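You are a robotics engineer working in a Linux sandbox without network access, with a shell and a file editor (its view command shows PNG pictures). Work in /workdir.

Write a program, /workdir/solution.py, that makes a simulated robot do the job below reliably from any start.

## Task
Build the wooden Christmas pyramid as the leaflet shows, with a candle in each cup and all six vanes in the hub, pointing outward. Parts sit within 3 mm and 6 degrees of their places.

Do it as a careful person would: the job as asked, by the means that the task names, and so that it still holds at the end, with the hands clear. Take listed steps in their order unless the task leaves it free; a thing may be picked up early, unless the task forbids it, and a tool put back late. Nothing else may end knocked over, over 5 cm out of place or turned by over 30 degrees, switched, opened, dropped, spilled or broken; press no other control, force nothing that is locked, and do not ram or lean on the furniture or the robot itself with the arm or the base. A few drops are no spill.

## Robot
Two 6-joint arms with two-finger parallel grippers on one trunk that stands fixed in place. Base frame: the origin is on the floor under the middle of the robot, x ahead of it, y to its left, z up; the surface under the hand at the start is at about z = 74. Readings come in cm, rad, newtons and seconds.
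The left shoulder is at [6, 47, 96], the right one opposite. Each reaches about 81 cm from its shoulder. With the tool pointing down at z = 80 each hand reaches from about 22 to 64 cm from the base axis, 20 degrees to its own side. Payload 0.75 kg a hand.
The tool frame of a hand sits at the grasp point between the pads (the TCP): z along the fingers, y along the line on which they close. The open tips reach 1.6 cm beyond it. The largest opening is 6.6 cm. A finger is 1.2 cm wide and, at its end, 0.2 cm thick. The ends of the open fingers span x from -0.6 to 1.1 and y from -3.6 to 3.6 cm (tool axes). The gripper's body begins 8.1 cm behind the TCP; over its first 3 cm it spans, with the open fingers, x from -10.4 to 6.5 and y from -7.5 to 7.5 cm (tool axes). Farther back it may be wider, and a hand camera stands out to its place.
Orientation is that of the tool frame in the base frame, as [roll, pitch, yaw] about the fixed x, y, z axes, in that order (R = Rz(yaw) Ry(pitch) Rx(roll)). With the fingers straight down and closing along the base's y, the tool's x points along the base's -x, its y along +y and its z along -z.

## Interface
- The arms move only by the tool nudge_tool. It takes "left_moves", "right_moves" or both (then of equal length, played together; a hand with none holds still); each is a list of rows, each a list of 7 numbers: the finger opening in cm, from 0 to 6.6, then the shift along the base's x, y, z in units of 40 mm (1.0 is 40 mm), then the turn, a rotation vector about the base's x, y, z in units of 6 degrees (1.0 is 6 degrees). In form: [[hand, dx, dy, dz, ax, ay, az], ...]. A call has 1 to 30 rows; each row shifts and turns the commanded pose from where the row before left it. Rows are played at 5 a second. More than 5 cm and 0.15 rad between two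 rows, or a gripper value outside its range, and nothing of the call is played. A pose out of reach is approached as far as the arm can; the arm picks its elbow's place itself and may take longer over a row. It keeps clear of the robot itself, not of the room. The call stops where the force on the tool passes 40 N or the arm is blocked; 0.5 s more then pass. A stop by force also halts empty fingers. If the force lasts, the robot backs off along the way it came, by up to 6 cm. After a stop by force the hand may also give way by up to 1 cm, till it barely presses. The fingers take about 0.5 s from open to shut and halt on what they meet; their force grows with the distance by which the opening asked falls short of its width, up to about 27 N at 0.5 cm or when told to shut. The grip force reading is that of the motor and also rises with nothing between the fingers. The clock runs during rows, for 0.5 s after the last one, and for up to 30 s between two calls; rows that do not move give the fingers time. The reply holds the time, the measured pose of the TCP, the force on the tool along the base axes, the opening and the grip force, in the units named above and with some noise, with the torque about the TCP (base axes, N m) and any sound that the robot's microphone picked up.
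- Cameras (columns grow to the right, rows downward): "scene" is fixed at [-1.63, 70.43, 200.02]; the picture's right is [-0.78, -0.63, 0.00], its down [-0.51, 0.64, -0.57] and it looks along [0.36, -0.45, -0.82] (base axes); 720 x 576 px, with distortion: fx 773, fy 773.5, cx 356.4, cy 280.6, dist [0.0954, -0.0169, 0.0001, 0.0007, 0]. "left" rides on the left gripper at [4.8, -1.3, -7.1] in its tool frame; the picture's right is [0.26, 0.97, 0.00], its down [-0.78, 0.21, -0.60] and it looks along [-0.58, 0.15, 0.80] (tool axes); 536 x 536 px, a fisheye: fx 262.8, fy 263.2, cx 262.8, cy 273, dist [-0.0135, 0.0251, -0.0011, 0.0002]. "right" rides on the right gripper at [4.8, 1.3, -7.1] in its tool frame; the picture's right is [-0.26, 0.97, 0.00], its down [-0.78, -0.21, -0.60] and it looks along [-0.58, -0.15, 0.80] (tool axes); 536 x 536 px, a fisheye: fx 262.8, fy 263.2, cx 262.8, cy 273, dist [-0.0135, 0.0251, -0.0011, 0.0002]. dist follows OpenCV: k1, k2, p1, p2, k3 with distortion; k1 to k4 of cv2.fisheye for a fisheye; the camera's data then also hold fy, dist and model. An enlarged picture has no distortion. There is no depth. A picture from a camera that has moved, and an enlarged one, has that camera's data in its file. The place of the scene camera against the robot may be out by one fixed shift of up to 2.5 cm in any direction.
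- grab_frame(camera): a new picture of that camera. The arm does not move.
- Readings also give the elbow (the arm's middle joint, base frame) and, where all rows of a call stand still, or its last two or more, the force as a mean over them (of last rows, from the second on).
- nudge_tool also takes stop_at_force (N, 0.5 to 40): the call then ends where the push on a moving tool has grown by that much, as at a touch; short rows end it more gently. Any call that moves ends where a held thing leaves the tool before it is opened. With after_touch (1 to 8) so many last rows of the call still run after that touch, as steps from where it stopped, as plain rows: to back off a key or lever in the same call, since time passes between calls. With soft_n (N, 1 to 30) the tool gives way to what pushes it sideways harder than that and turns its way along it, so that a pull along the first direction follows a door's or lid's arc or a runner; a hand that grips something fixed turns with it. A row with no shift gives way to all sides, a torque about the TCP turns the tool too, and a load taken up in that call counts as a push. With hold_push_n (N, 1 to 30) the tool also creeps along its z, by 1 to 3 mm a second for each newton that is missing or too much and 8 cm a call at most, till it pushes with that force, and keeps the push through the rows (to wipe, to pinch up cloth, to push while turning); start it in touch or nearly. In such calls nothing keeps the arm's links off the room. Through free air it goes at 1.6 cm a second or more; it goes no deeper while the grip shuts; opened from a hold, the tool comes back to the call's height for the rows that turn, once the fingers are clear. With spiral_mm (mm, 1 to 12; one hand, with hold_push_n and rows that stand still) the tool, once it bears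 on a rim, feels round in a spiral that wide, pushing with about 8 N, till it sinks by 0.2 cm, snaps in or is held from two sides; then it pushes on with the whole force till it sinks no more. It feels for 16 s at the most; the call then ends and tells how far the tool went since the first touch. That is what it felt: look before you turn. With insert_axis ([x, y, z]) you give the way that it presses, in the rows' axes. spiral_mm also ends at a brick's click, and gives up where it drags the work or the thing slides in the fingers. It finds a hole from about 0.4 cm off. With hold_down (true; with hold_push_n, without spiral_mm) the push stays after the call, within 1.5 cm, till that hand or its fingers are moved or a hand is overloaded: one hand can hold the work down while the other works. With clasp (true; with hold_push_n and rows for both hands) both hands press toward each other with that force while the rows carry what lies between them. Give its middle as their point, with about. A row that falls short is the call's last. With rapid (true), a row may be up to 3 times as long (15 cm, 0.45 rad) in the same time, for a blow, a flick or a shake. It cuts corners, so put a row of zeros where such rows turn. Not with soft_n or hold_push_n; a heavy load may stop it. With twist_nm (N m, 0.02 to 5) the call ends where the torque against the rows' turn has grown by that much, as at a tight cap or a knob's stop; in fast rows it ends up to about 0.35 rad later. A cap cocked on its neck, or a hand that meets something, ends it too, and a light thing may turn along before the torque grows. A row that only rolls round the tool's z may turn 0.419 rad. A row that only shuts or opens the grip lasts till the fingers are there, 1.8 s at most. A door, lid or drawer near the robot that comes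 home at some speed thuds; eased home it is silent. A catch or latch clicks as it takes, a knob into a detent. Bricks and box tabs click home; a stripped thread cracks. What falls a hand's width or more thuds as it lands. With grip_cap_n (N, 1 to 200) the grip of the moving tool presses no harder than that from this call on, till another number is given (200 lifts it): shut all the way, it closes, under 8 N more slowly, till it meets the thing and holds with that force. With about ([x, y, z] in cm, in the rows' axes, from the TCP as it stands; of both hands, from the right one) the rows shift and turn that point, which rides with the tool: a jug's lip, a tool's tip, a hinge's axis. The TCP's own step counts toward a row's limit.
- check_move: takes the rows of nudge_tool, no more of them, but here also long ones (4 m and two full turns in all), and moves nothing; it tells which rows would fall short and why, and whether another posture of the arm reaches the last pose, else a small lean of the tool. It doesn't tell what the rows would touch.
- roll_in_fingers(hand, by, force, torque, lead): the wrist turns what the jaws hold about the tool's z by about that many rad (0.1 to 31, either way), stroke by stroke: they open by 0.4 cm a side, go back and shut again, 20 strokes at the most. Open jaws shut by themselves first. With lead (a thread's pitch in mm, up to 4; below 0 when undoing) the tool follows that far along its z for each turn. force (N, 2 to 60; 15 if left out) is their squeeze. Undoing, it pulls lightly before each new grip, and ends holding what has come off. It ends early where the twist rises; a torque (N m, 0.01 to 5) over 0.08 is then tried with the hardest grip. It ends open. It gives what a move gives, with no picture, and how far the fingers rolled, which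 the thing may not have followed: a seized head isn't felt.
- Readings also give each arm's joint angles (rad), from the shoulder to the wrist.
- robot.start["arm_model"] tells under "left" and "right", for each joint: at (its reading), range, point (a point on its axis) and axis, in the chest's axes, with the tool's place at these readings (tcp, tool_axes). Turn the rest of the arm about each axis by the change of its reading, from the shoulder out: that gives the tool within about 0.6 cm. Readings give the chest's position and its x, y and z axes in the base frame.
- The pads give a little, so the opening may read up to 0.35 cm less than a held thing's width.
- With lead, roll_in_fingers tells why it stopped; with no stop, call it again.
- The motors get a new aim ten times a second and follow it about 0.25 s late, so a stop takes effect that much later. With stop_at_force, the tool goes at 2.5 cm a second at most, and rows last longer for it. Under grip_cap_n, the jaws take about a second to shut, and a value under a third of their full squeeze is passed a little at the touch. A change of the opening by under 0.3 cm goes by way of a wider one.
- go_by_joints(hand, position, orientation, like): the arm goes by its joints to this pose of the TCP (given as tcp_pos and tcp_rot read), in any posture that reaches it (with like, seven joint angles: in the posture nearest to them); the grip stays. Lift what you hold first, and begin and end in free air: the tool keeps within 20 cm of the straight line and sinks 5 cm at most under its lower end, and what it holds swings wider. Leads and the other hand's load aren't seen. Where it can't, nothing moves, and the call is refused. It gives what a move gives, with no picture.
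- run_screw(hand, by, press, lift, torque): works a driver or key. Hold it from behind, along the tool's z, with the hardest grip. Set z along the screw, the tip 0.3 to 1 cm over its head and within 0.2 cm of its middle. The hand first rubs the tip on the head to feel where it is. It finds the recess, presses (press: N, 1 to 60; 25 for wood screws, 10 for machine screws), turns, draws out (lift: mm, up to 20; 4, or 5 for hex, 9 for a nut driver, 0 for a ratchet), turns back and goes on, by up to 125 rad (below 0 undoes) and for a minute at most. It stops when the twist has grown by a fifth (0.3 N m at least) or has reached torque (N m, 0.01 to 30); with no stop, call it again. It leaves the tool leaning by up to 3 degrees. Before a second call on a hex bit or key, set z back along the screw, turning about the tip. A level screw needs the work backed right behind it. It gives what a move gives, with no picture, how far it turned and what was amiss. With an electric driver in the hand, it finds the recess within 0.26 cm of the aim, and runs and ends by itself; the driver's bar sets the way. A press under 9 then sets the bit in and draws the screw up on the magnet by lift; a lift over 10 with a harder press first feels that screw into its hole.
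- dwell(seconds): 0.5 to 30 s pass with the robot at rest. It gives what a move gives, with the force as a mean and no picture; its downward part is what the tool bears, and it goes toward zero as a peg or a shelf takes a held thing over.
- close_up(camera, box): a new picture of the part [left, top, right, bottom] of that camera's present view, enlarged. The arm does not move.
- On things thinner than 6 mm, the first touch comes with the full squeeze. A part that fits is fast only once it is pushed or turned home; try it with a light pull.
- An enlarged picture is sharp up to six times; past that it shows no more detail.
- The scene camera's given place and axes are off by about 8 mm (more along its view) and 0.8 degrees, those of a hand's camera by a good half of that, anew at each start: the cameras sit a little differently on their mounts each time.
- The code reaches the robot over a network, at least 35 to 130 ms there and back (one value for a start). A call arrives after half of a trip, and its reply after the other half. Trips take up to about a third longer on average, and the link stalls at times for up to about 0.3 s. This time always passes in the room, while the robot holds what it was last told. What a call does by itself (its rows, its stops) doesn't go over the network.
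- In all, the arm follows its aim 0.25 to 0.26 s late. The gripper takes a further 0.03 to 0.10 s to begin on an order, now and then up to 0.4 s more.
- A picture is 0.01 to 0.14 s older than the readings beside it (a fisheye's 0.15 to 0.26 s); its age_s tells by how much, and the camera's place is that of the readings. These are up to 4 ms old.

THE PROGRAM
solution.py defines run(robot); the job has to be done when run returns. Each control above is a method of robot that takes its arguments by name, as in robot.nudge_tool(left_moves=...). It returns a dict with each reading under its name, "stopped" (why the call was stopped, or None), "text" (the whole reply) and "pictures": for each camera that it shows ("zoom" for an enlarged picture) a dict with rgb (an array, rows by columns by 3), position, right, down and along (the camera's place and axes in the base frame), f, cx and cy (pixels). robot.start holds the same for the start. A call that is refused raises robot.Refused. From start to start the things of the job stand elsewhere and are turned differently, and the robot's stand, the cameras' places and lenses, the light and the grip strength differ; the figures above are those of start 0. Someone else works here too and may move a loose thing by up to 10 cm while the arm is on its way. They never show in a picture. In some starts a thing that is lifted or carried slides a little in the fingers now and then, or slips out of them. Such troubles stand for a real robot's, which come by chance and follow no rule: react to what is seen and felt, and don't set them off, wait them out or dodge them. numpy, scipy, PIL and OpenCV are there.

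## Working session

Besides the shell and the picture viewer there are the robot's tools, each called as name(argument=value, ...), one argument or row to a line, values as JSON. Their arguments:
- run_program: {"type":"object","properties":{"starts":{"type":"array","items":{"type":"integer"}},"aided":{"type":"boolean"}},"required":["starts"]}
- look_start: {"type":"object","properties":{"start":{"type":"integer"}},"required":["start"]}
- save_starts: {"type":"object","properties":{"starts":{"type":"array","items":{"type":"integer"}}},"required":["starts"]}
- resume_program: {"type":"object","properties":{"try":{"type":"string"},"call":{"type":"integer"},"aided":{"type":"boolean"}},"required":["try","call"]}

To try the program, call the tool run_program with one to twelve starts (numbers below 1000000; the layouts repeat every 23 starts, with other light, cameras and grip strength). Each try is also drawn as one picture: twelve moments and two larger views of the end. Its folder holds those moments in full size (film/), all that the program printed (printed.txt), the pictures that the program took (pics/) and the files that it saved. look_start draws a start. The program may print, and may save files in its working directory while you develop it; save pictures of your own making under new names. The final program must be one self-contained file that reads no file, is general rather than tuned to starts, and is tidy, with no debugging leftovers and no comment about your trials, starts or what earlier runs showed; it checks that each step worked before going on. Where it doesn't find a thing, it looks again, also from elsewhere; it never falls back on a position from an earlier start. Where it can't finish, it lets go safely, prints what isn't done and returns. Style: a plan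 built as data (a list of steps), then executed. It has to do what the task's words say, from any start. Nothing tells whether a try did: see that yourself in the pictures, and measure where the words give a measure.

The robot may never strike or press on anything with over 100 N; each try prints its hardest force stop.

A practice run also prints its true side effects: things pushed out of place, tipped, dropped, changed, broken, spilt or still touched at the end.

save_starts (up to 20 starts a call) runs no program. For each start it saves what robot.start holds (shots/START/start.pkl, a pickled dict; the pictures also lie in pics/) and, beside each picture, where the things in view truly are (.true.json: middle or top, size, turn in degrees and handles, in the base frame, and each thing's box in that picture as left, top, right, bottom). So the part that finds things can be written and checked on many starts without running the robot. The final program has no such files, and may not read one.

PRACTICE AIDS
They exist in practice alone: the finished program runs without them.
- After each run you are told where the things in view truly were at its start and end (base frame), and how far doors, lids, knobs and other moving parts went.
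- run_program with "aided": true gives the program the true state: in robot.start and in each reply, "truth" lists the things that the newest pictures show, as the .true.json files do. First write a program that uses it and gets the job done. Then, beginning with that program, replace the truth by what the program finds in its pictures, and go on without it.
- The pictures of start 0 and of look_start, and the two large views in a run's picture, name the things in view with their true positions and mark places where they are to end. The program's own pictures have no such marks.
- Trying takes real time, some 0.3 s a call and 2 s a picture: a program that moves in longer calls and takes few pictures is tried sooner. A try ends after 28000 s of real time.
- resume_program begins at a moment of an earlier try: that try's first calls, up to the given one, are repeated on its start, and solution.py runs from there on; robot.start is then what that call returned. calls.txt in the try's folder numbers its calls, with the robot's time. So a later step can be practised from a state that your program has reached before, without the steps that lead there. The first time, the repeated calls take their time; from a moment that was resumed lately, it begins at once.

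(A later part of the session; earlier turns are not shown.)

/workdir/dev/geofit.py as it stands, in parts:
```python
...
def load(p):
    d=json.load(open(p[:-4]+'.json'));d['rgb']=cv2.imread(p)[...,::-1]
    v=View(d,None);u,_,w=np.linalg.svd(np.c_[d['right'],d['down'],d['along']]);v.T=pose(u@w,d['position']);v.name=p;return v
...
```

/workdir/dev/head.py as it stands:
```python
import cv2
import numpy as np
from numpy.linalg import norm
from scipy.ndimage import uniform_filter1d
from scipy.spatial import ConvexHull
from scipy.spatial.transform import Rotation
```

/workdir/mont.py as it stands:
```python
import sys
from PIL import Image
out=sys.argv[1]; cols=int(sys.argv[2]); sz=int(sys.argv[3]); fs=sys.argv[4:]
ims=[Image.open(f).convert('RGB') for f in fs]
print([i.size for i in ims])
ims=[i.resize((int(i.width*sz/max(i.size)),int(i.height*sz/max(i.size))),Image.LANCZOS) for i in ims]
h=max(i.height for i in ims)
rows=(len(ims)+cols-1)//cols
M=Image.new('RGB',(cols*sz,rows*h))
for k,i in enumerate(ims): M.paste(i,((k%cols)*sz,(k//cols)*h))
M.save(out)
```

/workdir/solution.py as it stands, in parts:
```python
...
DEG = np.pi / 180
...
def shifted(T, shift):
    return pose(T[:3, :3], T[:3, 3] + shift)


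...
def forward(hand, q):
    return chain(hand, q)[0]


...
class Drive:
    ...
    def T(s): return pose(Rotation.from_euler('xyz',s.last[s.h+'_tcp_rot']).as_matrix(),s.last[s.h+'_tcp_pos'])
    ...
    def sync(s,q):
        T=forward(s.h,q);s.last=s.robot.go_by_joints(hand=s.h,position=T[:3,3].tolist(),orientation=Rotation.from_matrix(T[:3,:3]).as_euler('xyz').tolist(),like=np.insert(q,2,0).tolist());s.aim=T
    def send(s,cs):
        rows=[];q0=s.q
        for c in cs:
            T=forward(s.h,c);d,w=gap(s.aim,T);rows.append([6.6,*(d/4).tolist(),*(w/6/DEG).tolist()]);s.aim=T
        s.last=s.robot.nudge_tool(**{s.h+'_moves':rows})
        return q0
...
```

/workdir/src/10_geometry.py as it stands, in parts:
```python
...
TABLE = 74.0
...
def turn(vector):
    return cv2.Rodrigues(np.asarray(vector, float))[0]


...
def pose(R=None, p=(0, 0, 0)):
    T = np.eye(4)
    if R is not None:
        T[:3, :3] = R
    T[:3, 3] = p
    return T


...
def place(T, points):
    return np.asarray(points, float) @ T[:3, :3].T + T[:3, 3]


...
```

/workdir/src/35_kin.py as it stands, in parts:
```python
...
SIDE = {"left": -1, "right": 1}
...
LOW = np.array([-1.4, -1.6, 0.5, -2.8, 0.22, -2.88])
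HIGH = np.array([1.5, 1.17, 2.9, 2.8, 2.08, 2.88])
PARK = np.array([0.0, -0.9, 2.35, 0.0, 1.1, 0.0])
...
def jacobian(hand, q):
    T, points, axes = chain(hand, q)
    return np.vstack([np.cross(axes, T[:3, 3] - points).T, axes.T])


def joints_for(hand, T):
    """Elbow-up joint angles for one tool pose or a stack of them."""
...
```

```bash
cd /workdir; cat > dev/fric2.py <<'EOF'
for f in ['dev/head.py','src/10_geometry.py','src/35_kin.py']: exec(open('/workdir/'+f).read())
import pickle,glob
np.set_printoptions(precision=2,suppress=True,linewidth=200)
L=pickle.load(open('runs/014_start5/log.pkl','rb'));cp=None
I=lambda v:' '.join('%4d'%x for x in np.round(v))
for h,k,q0,des,c,q,F in L[56:84]:
    if k: print('want',I((des-q0)*1e3),'| dc',I((c-cp)*1e3),'| err',I((q-des)*1e3),'| cart',I(jacobian(h,q)@(q-des)*[100,100,100,1e3,1e3,1e3]),'|tau',I(100*jacobian(h,q).T@(F*[.01,.01,.01,1,1,1])))
    cp=c
EOF
python3 dev/fric2.py
```

```text
want  -11   -9    6    7   -7   11 | dc  -11   -8    5   14  -11   20 | err   -1   -2    3    3   -1    0 | cart   -3   -6    0    2    1   -2 |tau  -22   25 -105   -4  -84   -4
want  -13  -16  -14  -12  -18   11 | dc  -14  -18  -27  -17  -19   10 | err   -2    0   -3   -2    6   -5 | cart    4  -13    3   -6    0    3 |tau  -26  168  137  -11   41   -1
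want    5   11  -12   12   -2  -10 | dc   11   31  -14   18    3  -27 | err    0   -2    0    1    1    0 | cart   -3    0   13    2   -1    0 |tau  -18   34  213  -13  132    3
want   18   18   15   20  -14    9 | dc   17   16   31   21  -13   20 | err   -1   -4    3    1   -6    1 | cart    2   -1   12    5   -4   -2 |tau  -28 -121 -124  -14  -39  -10
want    4  -10    5    8    6    4 | dc    3  -34    8   10    6    5 | err   -4    0    1    6    4   -8 | cart    1  -15   -7   -1    4    2 |tau  -39   22 -183  -15 -137  -11
want   -5   -6  -21  -14   -7  -14 | dc  -18   -6  -35  -16   -9  -34 | err   -2    0    5    0   -2   -2 | cart    2  -13  -15   -2    1   -1 |tau  -12  193  181   -1   64    7
want    6   11    6   -7  -11   -4 | dc   12   30   27   -7  -13   -7 | err    0    3   -2   -8    0   -3 | cart   10   -4   -8   -8   -6    4 |tau   -3 -196 -170    8  -46    3
want   11   15  -11  -21   22   17 | dc   12   17  -29  -29   28   25 | err   -2   -2    6    3   -5   -2 | cart   -2   -8   -8    2    1   -1 |tau   -6   26  191  -13  116   -9
want  -11    5   12    6    7    4 | dc  -21    2   34   17    2    2 | err   -1   -4    8    1   -5    2 | cart   -8   -8   -6    2    0   -3 |tau   10 -111 -161   -7  -69  -13
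want    8   11   12   -9   -5   19 | dc   16    7   20  -16  -16   21 | err   -1   -2    1   -2   -4   -1 | cart    6   -5   10    1   -5    0 |tau  -19  -77  -79   -5  -24   -5
want   -5    3    8   -6   -8  -11 | dc  -14    0   10   -8  -11  -24 | err    1   -3    6   -6   -4    1 | cart   -4   -6   -5   -3   -4    1 |tau   33  -89  -69   23  -10   11
want   16   14   -5    6  -14   21 | dc   25   11  -15    8  -19   35 | err    1   -5    4    4   -1    0 | cart  -14    1    8    4    1    0 |tau    0   36  203  -17  130  -11
want  -10   -4   -4   -5    8  -10 | dc  -17  -28    0   -9   13  -22 | err    2    2   -1   -8    3    7 | cart   -2   -3  -11   -7    1   -2 |tau   50  152   94   20   12    3
want   -7    5   -8    6   -3    7 | dc   -5   31  -30    4    1   14 | err    2   -4   -3   -2    2    0 | cart   -8   13   36   -1   -6    3 |tau  123   34  215  -20  182  -15
want   11    9    6   13  -20    9 | dc   22    5   19   10  -18    9 | err    3   -7    2   -3   -1    2 | cart  -14   16   35   -1   -5    2 |tau  -20 -105 -102    1  -53   -9
want    8   10   11    4   10  -10 | dc   12    3   14    0   15  -20 | err    1   -5   -3   -1    5    1 | cart  -11    7   42    1   -4    3 |tau  -77 -128 -119    7  -65    8
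want   11  -10   18   -7  -14   11 | dc   12  -35   15  -16  -15   24 | err   -1    2    0    1    2  -10 | cart    1   -5  -16   -6    0    6 |tau  -81   26 -205    6 -182   -4
want   -6   11  -10   11   -6    9 | dc  -16   33  -27   21   -4    0 | err    2   -3   -2    0   -2    2 | cart   -3   10   31    2   -5    0 |tau   79  101  267  -33  192  -13
want   23  -20  -10   -9  -19   18 | dc   33  -43  -11  -17  -21   20 | err    2   -3    4   -3   -4   -4 | cart   -6    9    2   -5   -4    3 |tau  -13   89   -9   -4  -37   -4
want    6    5   -5  -12   12    3 | dc    9   22   -1  -15   14   -1 | err   -2   -3    3   -2    0   -2 | cart   -2  -13    8   -3   -2    0 |tau   -2  -68   46   -1   63    1
want    5   -5   21   11   10  -20 | dc    3  -28   40   17   10  -34 | err   -2    0    7    3    1    0 | cart   -5   -9  -33    1    8   -1 |tau  -78   81 -148    2 -159    2
want    5   -6   -4    3   11  -11 | dc    3   -5  -13    6   11  -11 | err    0    1    3   -3    1    1 | cart   -3   -2  -19   -3    4    0 |tau  -31  209  153  -22   41    7
want   12  -18   19    6    7   19 | dc   12  -17   38    3    7   32 | err   -4    3    0    8    6   -6 | cart    1  -13  -17    2    6    3 |tau -136   61 -174   -6 -179   -6
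want   10    5   -5   -3    6    3 | dc    6   28  -22   -3   12   -3 | err   -2   -7    7   -1    0    0 | cart   -9  -18   18   -1   -1   -2 |tau   28   55  231  -23  175    1
want    5   16   19    7  -16   20 | dc    3    9   42   14  -22   21 | err    0   -7   13    3  -12   -5 | cart   -4   -8    7    1   -7   -3 |tau    7  -52   10  -10   23   -9
want    9  -11   -5    9  -11    2 | dc    9  -38   -8   12  -24   -3 | err   -2    3    1    6   -2   -3 | cart    8   -5  -16    3    2   -1 |tau  -26  128   52  -15   -1   -1
```

```bash
cd /workdir; python3 - <<'EOF'
s=open('solution.py').read().split('def run(robot)')[0]
open('dev/drive0.py','w').write(s)
s+='''
def run(robot):
    h='left';a=Drive(robot,h);q=np.array([.7,.15,1.55,.1,.9,.1]);a.sync(q);f=open('log.txt','w')
    I=lambda v:' '.join('%4d'%x for x in np.round(v))
    def raw(rows): a.last=robot.nudge_tool(left_moves=[[6.6,*(np.array(r[:3])/4).tolist(),*(np.array(r[3:])/6/DEG).tolist()] for r in rows])
    def tau(): return 100*jacobian(h,a.q).T@(np.r_[a.last[h+'_force'],a.last[h+'_moment']]*[.01,.01,.01,1,1,1])
    def dither(): a.send([q+a.play*k*(-1)**i for i,k in enumerate([2.4,2,1.7,1.4,1.2,1,0]) for _ in (0,1)])
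    Z6=np.zeros(6);E=np.eye(6)
    for name,seq in (('tiny',[.001]*8),('0.3mm',[.03]*6+[-.03]*12),('1mm',[.1,-.1]*5),('2mm',[.1]+[-.2,.2]*5)):
        dither();out=[]
        for d in seq:
            raw([E[0]*d]+[Z6]*12);a.aim=shifted(a.aim,X*d);out.append(np.r_[np.array(a.last['left_mean force'])*10,(a.T[:3,3]-forward(h,q)[:3,3])*100])
        print(name,file=f)
        for o in np.array(out).T: print(I(o),file=f)
    for name,n in (('1 row',1),('4 rows',4),('12 rows',12),('ease',0)):
        out=[]
        for k in range(8):
            d=np.array([1,-1,1,1,-1,-1])*(2*a.play+.01);a.send([q-d]*2)
            a.send([q-d*(1-(i+1)/n) for i in range(n)]+[q] if n else [q-d*x for x in (.5,.25,.12,.06,.03,.01,0,0)]);e=a.q-q;out.append(np.r_[e*1e3,jacobian(h,q)@e*[100,100,100,1e3,1e3,1e3]])
        print(name,I(np.mean(out,0)),'sd',np.std(out,0).round(1),file=f)
'''
open('solution.py','w').write(s)
EOF
```

```text
(no output)
```

run_program(
  starts=[22],
  aided=true,
)

```text
start 22: the program ran to its end; ended at 264 s after 116 calls; force stops 0; side effects: none; picture: runs/015_start22/film.png
truly, at the start (base frame, cm): pyramid base middle [51.4, 0.7, 83.0], turned -93.0 degrees; small red candle middle [33.3, 27.8, 78.1], turned -95.0 degrees; small red candle middle [32.9, 23.8, 78.1], turned -95.0 degrees; small red candle middle [32.6, 19.9, 78.1], turned -95.0 degrees; small red candle middle [32.2, 15.9, 78.1], turned -95.0 degrees; carousel spindle middle [47.0, 20.4, 83.9], turned -72.0 degrees; turned fir middle [41.5, 42.7, 78.0], turned 41.0 degrees; red crossbar middle [66.5, 22.6, 74.6], turned 86.0 degrees; fan hub middle [62.7, -29.6, 76.6], turned 7.0 degrees; fan vane middle [32.7, -46.7, 75.0], turned -93.0 degrees; fan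 vane middle [34.1, -9.5, 75.0], turned -139.0 degrees; fan vane middle [31.2, 4.6, 75.0], turned 76.0 degrees; fan vane middle [62.9, -17.8, 75.0], turned -21.0 degrees; fan vane middle [41.2, -36.5, 76.6], turned 0.0 degrees; fan vane middle [54.3, -44.0, 75.0], turned 144.0 degrees; vane block middle [37.0, -29.0, 75.3], turned -90.0 degrees
truly, at the end (base frame, cm): pyramid base middle [51.4, 0.7, 83.0], turned -93.0 degrees; small red candle middle [33.3, 27.8, 78.1], turned -95.0 degrees; small red candle middle [32.9, 23.8, 78.1], turned -95.0 degrees; small red candle middle [32.6, 19.9, 78.1], turned -95.0 degrees; small red candle middle [32.2, 15.9, 78.1], turned -95.0 degrees; carousel spindle middle [47.0, 20.4, 83.9], turned -72.0 degrees; turned fir middle [41.5, 42.7, 78.0], turned 41.0 degrees; red crossbar middle [66.5, 22.6, 74.6], turned 86.0 degrees; fan hub middle [62.7, -29.6, 76.6], turned 7.0 degrees; fan vane middle [32.7, -46.7, 75.0], turned -93.0 degrees; fan vane middle [34.1, -9.5, 75.0], turned -139.0 degrees; fan vane middle [31.2, 4.6, 75.0], turned 76.0 degrees; fan vane middle [62.9, -17.8, 75.0], turned -21.0 degrees; fan vane middle [41.2, -36.5, 76.6], turned 0.0 degrees; fan vane middle [54.3, -44.0, 75.0], turned 144.0 degrees; vane block middle [37.0, -29.0, 75.3], turned -90.0 degrees
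```

```bash
cd /workdir; cat $(ls -d runs/*_start22 | tail -1)/log.txt
```

```text
tiny
 -24  -19  -17  -13  -11  -10   -7   -7
  17   12    9    9    7    7    4    4
 -15  -12  -11   -9   -5   -5   -3   -2
 -18  -14  -13  -11  -12  -11  -11  -10
  14   12   11   11   11   11   10   10
-121 -121 -118 -116 -114 -112 -111 -111
0.3mm
  27   23   23   18    4    5    5   14   13   12   11   30   26   22   19   22   34   23
 -25  -20  -18  -18   -7  -10   -6  -13  -11  -11   -9  -23  -19  -16  -13  -11  -24  -11
   7    7    6    4    4    2    1    5    4    4    3   10    9    8    5    7   10    6
   2    0   -1   -1   -1   -1    0   -1   -2   -3   -4   -6   -8   -7   -9   -9  -11  -16
   7    8    8    9    9    9    9   10   10   12   12   13   14   14   15   15   15   13
-127 -128 -127 -127 -126 -125 -125 -125 -125 -126 -125 -127 -128 -127 -128 -128 -129 -131
1mm
 -26    3  -14    1  -19   -5  -11   -7  -24   14
  21    2   11    4   15    7    6    9   21   -9
 -15    4   -4   -4   -8   -4   -6   -7  -12   10
 -10   -9   -8   -8   -7   -6   -6   -5   -5   -5
  21   20   19   18   18   17   17   16   16   16
-118 -117 -115 -114 -111 -110 -108 -107 -107 -108
2mm
  -1   37   -1   34  -10    7    0   14  -17   11  -25
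  -2  -35   -2  -28    6   -8   -3  -14    8  -10   17
  -3   13   -2   14   -7   -1    1    8   -5    6  -14
 -14  -16  -16  -15  -16  -16  -15  -16  -15  -16  -16
   5    7    8    7    8    8    8    9    8    8    9
-115 -118 -117 -120 -119 -118 -117 -118 -117 -117 -115
1 row   -5   32   -3   -3    8    3   32    9 -158   25   28    7 sd [1.6 1.3 2.8 2.1 3.2 2.3 4.8 3.8 4.7 1.5 1.1 0.6]
4 rows   -3   28    2   -4    4    8   21    7 -154   22   26    8 sd [2.  1.4 3.5 3.9 3.3 5.5 4.9 8.4 6.4 1.8 2.  3.8]
12 rows    5   24   -2  -10   10   17   -3  -13 -124   22   24    7 sd [ 2.9  1.9  2.3  2.4  3.2  2.8 10.7  7.6 12.8  1.1  1.   1.7]
ease    9   22   -6  -11   16   21  -18  -23 -106   22   26    6 sd [0.9 2.  2.4 3.9 2.1 3.3 5.  5.2 5.8 2.9 1.7 1.8]
```

```bash
cd /workdir; cat dev/drive0.py > solution.py; cat >> solution.py <<'EOF'
def run(robot):
    h='left';a=Drive(robot,h);q=np.array([.7,.15,1.55,.1,.9,.1]);f=open('log.txt','w')
    I=lambda v:''.join('%5d'%x for x in np.round(v))
    def raw(rows): a.last=robot.nudge_tool(left_moves=[[6.6,*(np.array(r[:3])/4).tolist(),*(np.array(r[3:])/6/DEG).tolist()] for r in rows])
    Z6=np.zeros(6);d=np.array([1,-1,1,1,-1,-1])*(2*a.play+.01);v=np.array([1.2,1.2,1.2,0,0,0])
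    def A(): a.send([q-d]*2+[q-d*(1-(i+1)/12) for i in range(12)]+[q]*3)
    def B(): a.send([q-d]*2+[q]*4)
    def C(): raw([-v,Z6,v,Z6,Z6,Z6])
    def D(): raw([-v,Z6]+[v/12]*12+[Z6]*3)
    def E(): raw([-v,Z6]+[v/17]*17+[Z6]*3)
    for fn in (A,B,C,D,E):
        out=[];a.sync(q)
        for k in range(16):
            fn();e=a.q-q;out.append(np.r_[e*1e3,jacobian(h,q)@e*[100,100,100,1e3,1e3,1e3]])
        print(fn.__name__,np.std(out,0).round(1),file=f)
        for o in np.array(out).T[[0,1,2,4,6,7,8]]: print(I(o),file=f)
EOF
```

```text
(no output)
```

run_program(
  starts=[22],
  aided=true,
)

```text
start 22: the program ran to its end; ended at 272 s after 85 calls; force stops 0; side effects: none; picture: runs/016_start22/film.png
truly, at the start (base frame, cm): pyramid base middle [51.4, 0.7, 83.0], turned -93.0 degrees; small red candle middle [33.3, 27.8, 78.1], turned -95.0 degrees; small red candle middle [32.9, 23.8, 78.1], turned -95.0 degrees; small red candle middle [32.6, 19.9, 78.1], turned -95.0 degrees; small red candle middle [32.2, 15.9, 78.1], turned -95.0 degrees; carousel spindle middle [47.0, 20.4, 83.9], turned -72.0 degrees; turned fir middle [41.5, 42.7, 78.0], turned 41.0 degrees; red crossbar middle [66.5, 22.6, 74.6], turned 86.0 degrees; fan hub middle [62.7, -29.6, 76.6], turned 7.0 degrees; fan vane middle [32.7, -46.7, 75.0], turned -93.0 degrees; fan vane middle [34.1, -9.5, 75.0], turned -139.0 degrees; fan vane middle [31.2, 4.6, 75.0], turned 76.0 degrees; fan vane middle [62.9, -17.8, 75.0], turned -21.0 degrees; fan vane middle [41.2, -36.5, 76.6], turned 0.0 degrees; fan vane middle [54.3, -44.0, 75.0], turned 144.0 degrees; vane block middle [37.0, -29.0, 75.3], turned -90.0 degrees
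truly, at the end (base frame, cm): pyramid base middle [51.4, 0.7, 83.0], turned -93.0 degrees; small red candle middle [33.3, 27.8, 78.1], turned -95.0 degrees; small red candle middle [32.9, 23.8, 78.1], turned -95.0 degrees; small red candle middle [32.6, 19.9, 78.1], turned -95.0 degrees; small red candle middle [32.2, 15.9, 78.1], turned -95.0 degrees; carousel spindle middle [47.0, 20.4, 83.9], turned -72.0 degrees; turned fir middle [41.5, 42.7, 78.0], turned 41.0 degrees; red crossbar middle [66.5, 22.6, 74.6], turned 86.0 degrees; fan hub middle [62.7, -29.6, 76.6], turned 7.0 degrees; fan vane middle [32.7, -46.7, 75.0], turned -93.0 degrees; fan vane middle [34.1, -9.5, 75.0], turned -139.0 degrees; fan vane middle [31.2, 4.6, 75.0], turned 76.0 degrees; fan vane middle [62.9, -17.8, 75.0], turned -21.0 degrees; fan vane middle [41.2, -36.5, 76.6], turned 0.0 degrees; fan vane middle [54.3, -44.0, 75.0], turned 144.0 degrees; vane block middle [37.0, -29.0, 75.3], turned -90.0 degrees
```

```bash
cd /workdir; cat $(ls -d runs/*_start22 | tail -1)/log.txt
```

```text
A [ 5.8  4.2  2.8  4.3  5.4  6.  22.2 14.1 23.6  2.   1.7  2.5]
   -2    0    1    2    2    4    7    5   11   10   12   13   13   15   14   16
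   29   25   27   26   22   25   22   19   21   20   21   19   17   16   17   13
    0    4    1    1    4    0   -1    2   -2   -2   -5   -1   -2   -6   -5   -2
    5    5    8    8    7   14   13   11   12   17   17   13   16   21   21   21
   19    6    9    5   -3  -10  -12  -17  -23  -29  -32  -36  -44  -43  -43  -61
   -1    4    4   -2    3   -3  -10   -7  -23  -20  -28  -31  -33  -32  -26  -32
 -155 -150 -149 -141 -139 -140 -123 -113 -113 -110 -105 -108  -95  -82  -93  -83
B [2.3 1.6 3.  3.7 2.9 4.6 5.2 6.9 6.5 1.6 1.8 2.2]
   -2   -6   -1   -6   -4   -4   -5   -2   -1    1   -1   -1   -6   -6   -7   -6
   29   30   31   31   30   25   28   28   30   31   28   28   29   28   30   26
    4    0   -1   -3    0    6    3    1    2    1    5    8    6    5    5    6
    2    8    7   11    7    2    5    8    3    4    1   -1    3    4    4    6
   20   28   24   30   23   14   21   14   17   18   15   12   21   24   25   14
    5   16    6   14    6   11   11    7   -1   -1    3    3   16   19   18   21
 -161 -159 -159 -157 -157 -157 -160 -152 -163 -167 -165 -172 -176 -163 -176 -164
C [ 2.1  2.1  4.2  2.2  4.2  3.7  6.6  5.8 11.3  1.8  2.3  1.5]
   -1    2    1   -2    2   -1   -4    3    1    0    2    2    5    4    4    0
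   26   25   25   25   24   24   24   23   23   23   21   20   21   21   20   20
   14   20   19   16   18   11   16   16   11   17   23   24   16   20   23   25
    7    4    2    6    4    8    6    5   10    7   -4   -4    1    1    0   -3
  -15  -31  -23  -16  -26  -13  -12  -29  -23  -25  -25  -25  -27  -31  -37  -25
   14    7    8   17    9    9   22    5    7   16   10   11   -2    6    7   19
 -196 -212 -205 -195 -198 -170 -191 -185 -169 -190 -191 -193 -173 -185 -196 -197
D [1.  1.4 2.3 1.2 1.8 1.7 3.4 3.6 8.6 1.5 1.1 0.5]
    5    5    6    4    5    4    5    4    3    4    6    5    6    4    3    3
   19   19   19   19   18   18   17   17   17   17   16   15   16   16   15   15
   20   21   17   15   18   18   20   19   20   15   22   19   19   17   24   21
    0   -1    2    3    3    3   -2    1    0    3   -1    1    1    2   -3   -1
  -36  -38  -37  -31  -34  -32  -33  -34  -33  -29  -41  -39  -40  -32  -36  -33
    1    1   -3   -2    4    7    0    3    5    1    1    0   -2    3   10    8
 -179 -181 -168 -158 -166 -165 -162 -162 -163 -149 -166 -155 -154 -154 -171 -158
E [1.6 0.6 2.8 1.2 2.3 2.  6.1 3.3 8.6 0.9 1.1 0.2]
    6    6    4    6    6    6    8    5    7    6    8    9   10    8    9    8
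   15   16   15   15   16   14   15   15   15   16   14   14   15   15   14   14
   21   23   19   20   22   21   26   22   18   22   25   23   26   25   28   27
   -3   -5   -2   -3   -3   -1   -6   -4   -2   -1   -6   -4   -5   -6   -9   -9
  -38  -40  -31  -36  -39  -42  -47  -34  -37  -42  -48  -48  -53  -47  -51  -47
   -3   -2    2   -3   -3   -1   -4    1   -7    0   -6   -9   -7   -6   -6   -8
 -156 -168 -152 -156 -164 -156 -171 -159 -148 -165 -165 -160 -177 -171 -178 -171
```

```bash
cd /workdir; cat dev/ident2.py; python3 dev/ident2.py | tail -12; ls runs/012_start22/pics; python3 mont.py m.png 3 536 runs/012_start22/pics/*right.png runs/012_start22/pics/*left.png | tail -1; ls runs/012_start22/film
```

```text
for f in ['dev/head.py','src/10_geometry.py','src/35_kin.py']: exec(open('/workdir/'+f).read())
import pickle
np.set_printoptions(precision=3,suppress=True,linewidth=200)
out=pickle.load(open('/workdir/dev/ident.pkl','rb'))
S=[];G=[]
for st,res in out.items():
  for h in SIDE:
    A=[];b=[];Q=[]
    for tag,hh,cmd,T,Tt,ql,F in res:
        if hh!=h: continue
        q=joints_for(h,T);S.append(q-joints_for(h,cmd));G.append(gravity(h,q))
        if ql<0.33 or (tag=='near' and len(A)>30): continue
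        J=jacobian(h,q);R=T[:3,:3];A.append(np.c_[J,np.kron(np.eye(2),R),(J*gravity(h,q))[:,1:5],np.eye(6),J*q]);b.append(np.r_[gap(T,Tt)]);Q.append(q)
    A=np.array(A);b=np.array(b);w=np.array([1,1,1,30,30,30])/0.05
    for n in (12,16,22,28):
        pr=1/np.array([.03]*6+[.4]*3+[.005]*3+[.02]*4+[1]*3+[.02]*3+[.01]*6)[:n];k=np.ones(len(A),bool)
        for it in range(4):
            M=(A[k,:,:n]*w[:,None]).reshape(-1,n);x=np.linalg.solve(M.T@M+np.diag(pr**2),M.T@(b[k]*w).ravel());r=b-A[...,:n]@x;e=norm(r*w,axis=1);k=e<3*np.median(e)
        print(st,h,n,k.sum(),'res mm',10*r[k,:3].std(0),'deg',r[k,3:].std(0)/DEG);
        if n in (16,28): print('   off',x[:6]/DEG,'cam',x[6:9],x[9:12]/DEG,'sag',x[12:16]/DEG,x[16:])
S=np.array(S);G=np.array(G)
for j in range(6):
    c=np.polyfit(G[:,j]+1e-9*np.random.randn(len(G)),S[:,j],1);print(j,c*1000,(S[:,j]-np.polyval(c,G[:,j])).std()*1000,G[:,j].mean(),G[:,j].std())
22 right 12 31 res mm [0.767 0.7   1.165] deg [0.105 0.139 0.075]
22 right 16 31 res mm [0.774 0.667 1.198] deg [0.092 0.111 0.072]
   off [ 0.606 -0.068 -0.084 -1.064 -0.654 -1.255] cam [0.486 0.015 0.017] [-0.068 -0.239 -0.035] sag [-0.002 -0.006  0.384 -0.003] []
22 right 22 31 res mm [0.617 0.435 0.756] deg [0.068 0.099 0.057]
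22 right 28 31 res mm [0.598 0.438 0.757] deg [0.071 0.097 0.051]
   off [ 0.717  0.561 -0.917 -1.577 -0.702 -1.665] cam [0.464 0.03  0.138] [-0.001 -0.24  -0.046] sag [-0.038  0.138  0.514 -0.003] [-0.271 -0.158  0.169  0.01   0.01  -0.007 -0.002  0.001 -0.001  0.001 -0.001  0.   ]
0 [99394536.928        1.832] 4.463658561837486 0.0 0.0
1 [-0.156 16.941] 10.553726063475871 5.861245063600121 1.5582416213107884
2 [-12.381  58.318] 8.321211317272047 3.80618598515996 0.1419174405670718
3 [15.393 -1.979] 4.982755637226418 -0.01018582739574161 0.20214800738311153
4 [16.926 -2.177] 4.428188157930638 0.239604582296582 0.14313202576932882
5 [-6.817e+08  1.748e+00] 6.853455771409085 -6.587205824207243e-18 6.265926327137048e-17
000_left.json
000_left.png
000_right.json
000_right.png
000_scene.json
000_scene.png
111_right.json
111_right.png
112_left.json
112_left.png
[(536, 536), (536, 536), (536, 536), (536, 536)]
00_0s.png
01_10s.png
02_22s.png
03_32s.png
04_42s.png
05_52s.png
06_58s.png
07_69s.png
08_92s.png
09_104s.png
10_119s.png
11_125s.png
```

View /workdir/m.png

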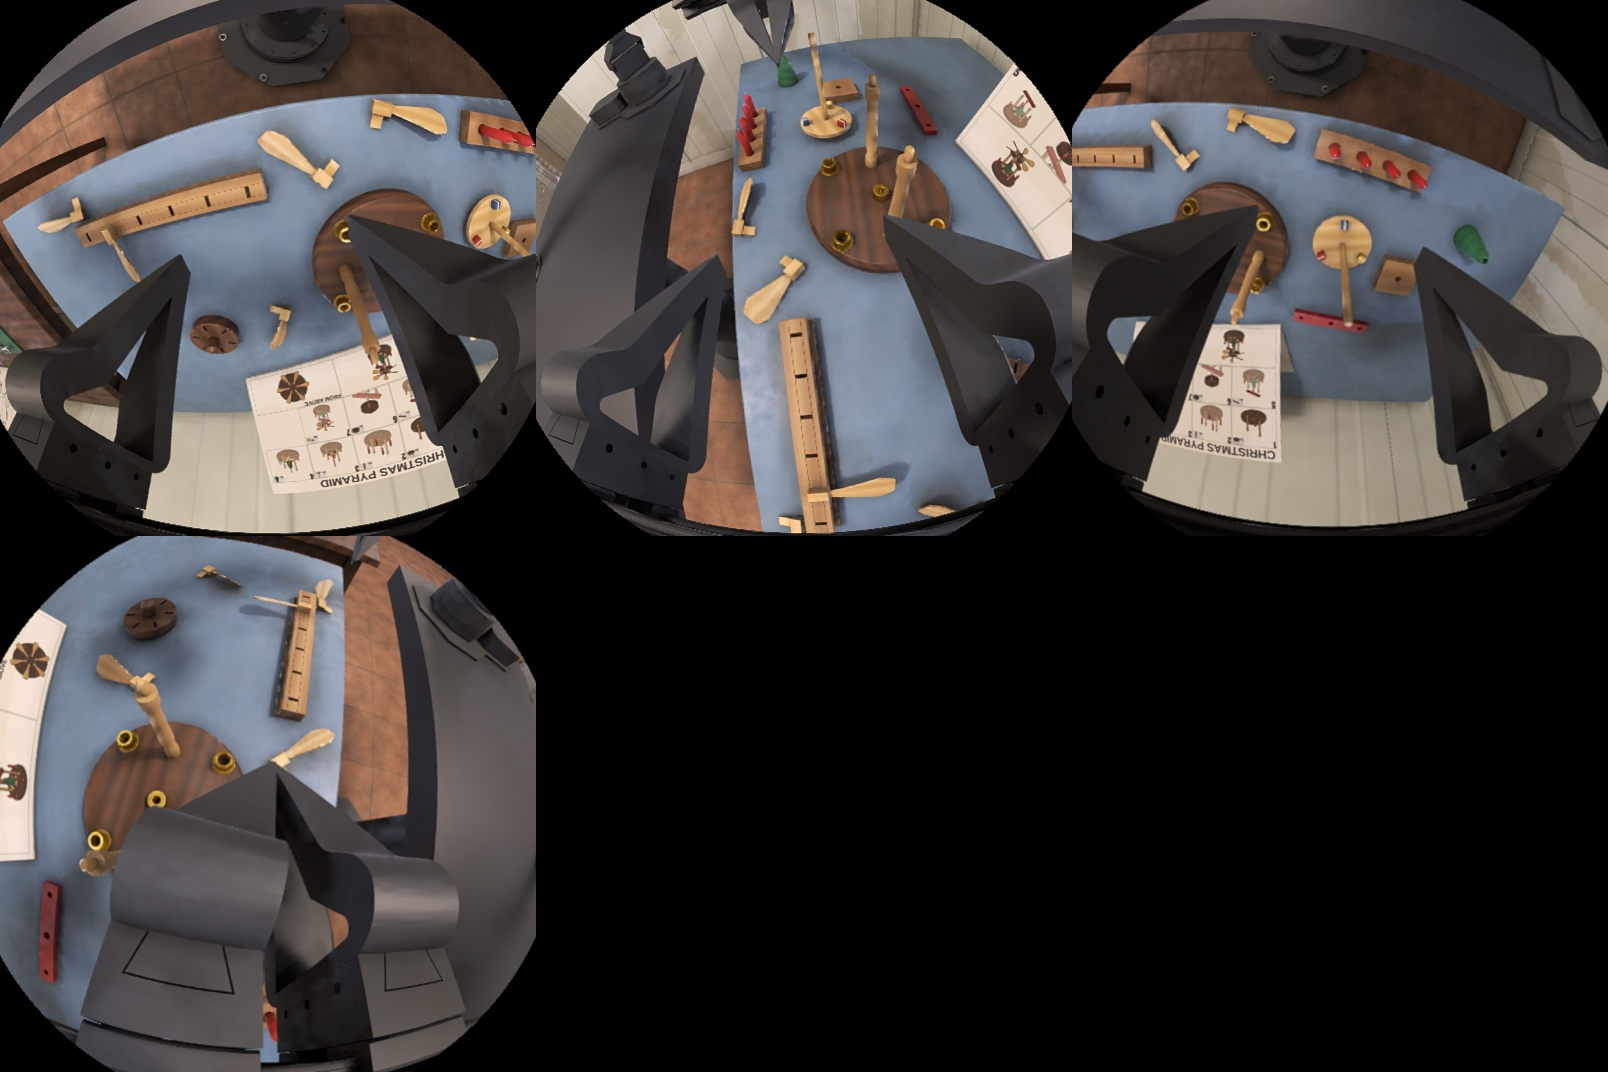

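```bash
cd /workdir; sed -i 's/^BEAM = .*/BEAM = Shape().box([0, -58, 74], [17, 58, 86], BLACK).done()/' src/37_body.py
cat > src/65_route.py <<'EOF'
# ---------------------------------------------------------------- ways through free air

class Space:
    """The room that the things, the table and the rest of the robot leave to one arm and its load."""

    def __init__(self, arm, without=(), partner=True):
        self.hand = arm.hand
        self.obstacles = arm.cell.bodies([arm.held, *without]) + (arm.partner.bodies if partner else [])

    def room(self, T, opening, load=None, limit=5.0):
        movers = arm_bodies(self.hand, T, opening)[:-1] + ([(load[0], T @ load[1])] if load else [])
        corners = np.vstack([place(at, shape.corners) for shape, at in movers])
        limit = min(limit, corners[:, 2].min() - TABLE, (corners[:, ::2] - BEAM_CORNER).max(1).min())
        return clearance(movers, self.obstacles, limit)


def apart(A, B):
    return norm(A[:3, 3] - B[:3, 3]) + 11 * norm(A[:3, :3] - B[:3, :3])


def swing(hand, a, b, step):
    """Tool poses about a step apart, as the joints turn evenly from a to b."""
    coarse = [forward(hand, q) for q in np.linspace(a, b, 5)]
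    count = int(sum(map(apart, coarse, coarse[1:])) / step) + 1
    return [forward(hand, q) for q in np.linspace(a, b, count + 1)[1:]]


def find_route(arm, goal):
    """Postures between which the arm can swing freely to the goal, or None."""
    hand, space, held = arm.hand, Space(arm), arm.held
    load = held and (held.shape, held.local)
    ends = [(T, space.room(T, arm.width, load)) for T in (arm.T, goal)]

    def passable(a, b):
        poses, k = swing(hand, a, b, 1.0), 0
        while k < len(poses):
            room = space.room(poses[k], arm.width, load, 7.0)
            need = min(2.5, *(min(0.7 * r, r - 0.1) + 0.12 * norm(poses[k][:3, 3] - T[:3, 3]) for T, r in ends))
            if room < need:
                return False
            k += max(1, int(room - need + 1))
        return True

    trees = [[[joints_for(hand, T)]] for T, _ in ends]
    if passable(trees[0][0][0], trees[1][0][0]):
        return trees[0][0] + trees[1][0]
    for attempt in range(160):
        mine, theirs = trees[attempt % 2], trees[1 - attempt % 2]
        branch = mine[-1] if attempt < 10 else mine[RANDOM.integers(len(mine))]
        T = forward(hand, branch[-1])
        q = joints_for(hand, shifted(T, 4 * Z - 2.5 * T[:3, 2]))
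        if attempt >= 10:
            towards = (q, PARK, theirs[-1][-1])[RANDOM.integers(3)]
            q = branch[-1] + RANDOM.uniform(0.1, 1) * (towards - branch[-1] + RANDOM.normal(0, 0.2, 6))
        q = np.clip(q, LOW, HIGH)
        if passable(branch[-1], q):
            mine.append(branch + [q])
            for other in sorted(theirs, key=lambda path: norm(path[-1] - q))[:2]:
                if passable(q, other[-1]):
                    return (mine[-1] + other[::-1])[::-1 if attempt % 2 else 1]
    return None


def travel(arm, goal):
    route = find_route(arm, goal)
    if route is None:
        raise Setback(f"no free way for the {arm.hand} arm")
    poses = [T for a, b in zip(route, route[1:]) for T in swing(arm.hand, a, b, 0.5)]
    rows, k = [], 0
    while k < len(poses):
        rows.append(poses[k])
        k += int(min(6 if arm.held else 8, 1.7 * np.sqrt(min(k + 1, len(poses) - k))))
    arm.follow(rows + [goal])


def park(arm):
    goal = forward(arm.hand, PARK)
    if apart(arm.T, goal) > 5:
        travel(arm, goal)


EOF
sed -i 's/^BEAM = .*/BEAM_CORNER = np.array([17.0, 86.0])/' src/37_body.py
cat > dev/rec.py <<'EOF'
import pickle,time
DOWN=np.diag([-1.,1,-1])
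STATIONS=[(34,14,103,-15,0),(46,12,105,-45,15),(50,30,104,-25,10),(50,48,104,-10,5),(36,54,103,15,-5),(33,34,102,-60,0)]
def run(robot):
    cell=Cell(robot);log=[];truth={}
    def keep(r,h,key):
        p=dict(r['pictures'][key]);log.append((h,p,{k:v for k,v in cell.reply.items() if k not in('pictures','truth')}))
        for t in r['truth']: truth[t['name'],tuple(t['centre'])]=t
    for arm in cell.arms.values():
        arm.glide(shifted(arm.T,Z*max(0.5,103-arm.T[2,3])),2)
    for h,arm in cell.arms.items():
        park(arm.partner);s=-SIDE[h]
        for x,y,z,yaw,lean in STATIONS:
            travel(arm,pose(turn(Z*s*yaw*DEG)@turn(-Y*lean*DEG)@DOWN,[x,s*y,z]));cell.call('dwell',seconds=.5)
            keep(cell.call('grab_frame',camera=h),h,h)
    pickle.dump((robot.start,log,list(truth.values())),open('log.pkl','wb'))
    print([t for t in truth.values() if 'leaflet' in t['name']][:1],len(truth),'cpu',time.process_time())
EOF
python3 build.py dev/rec.py
```

```text
(no output)
```

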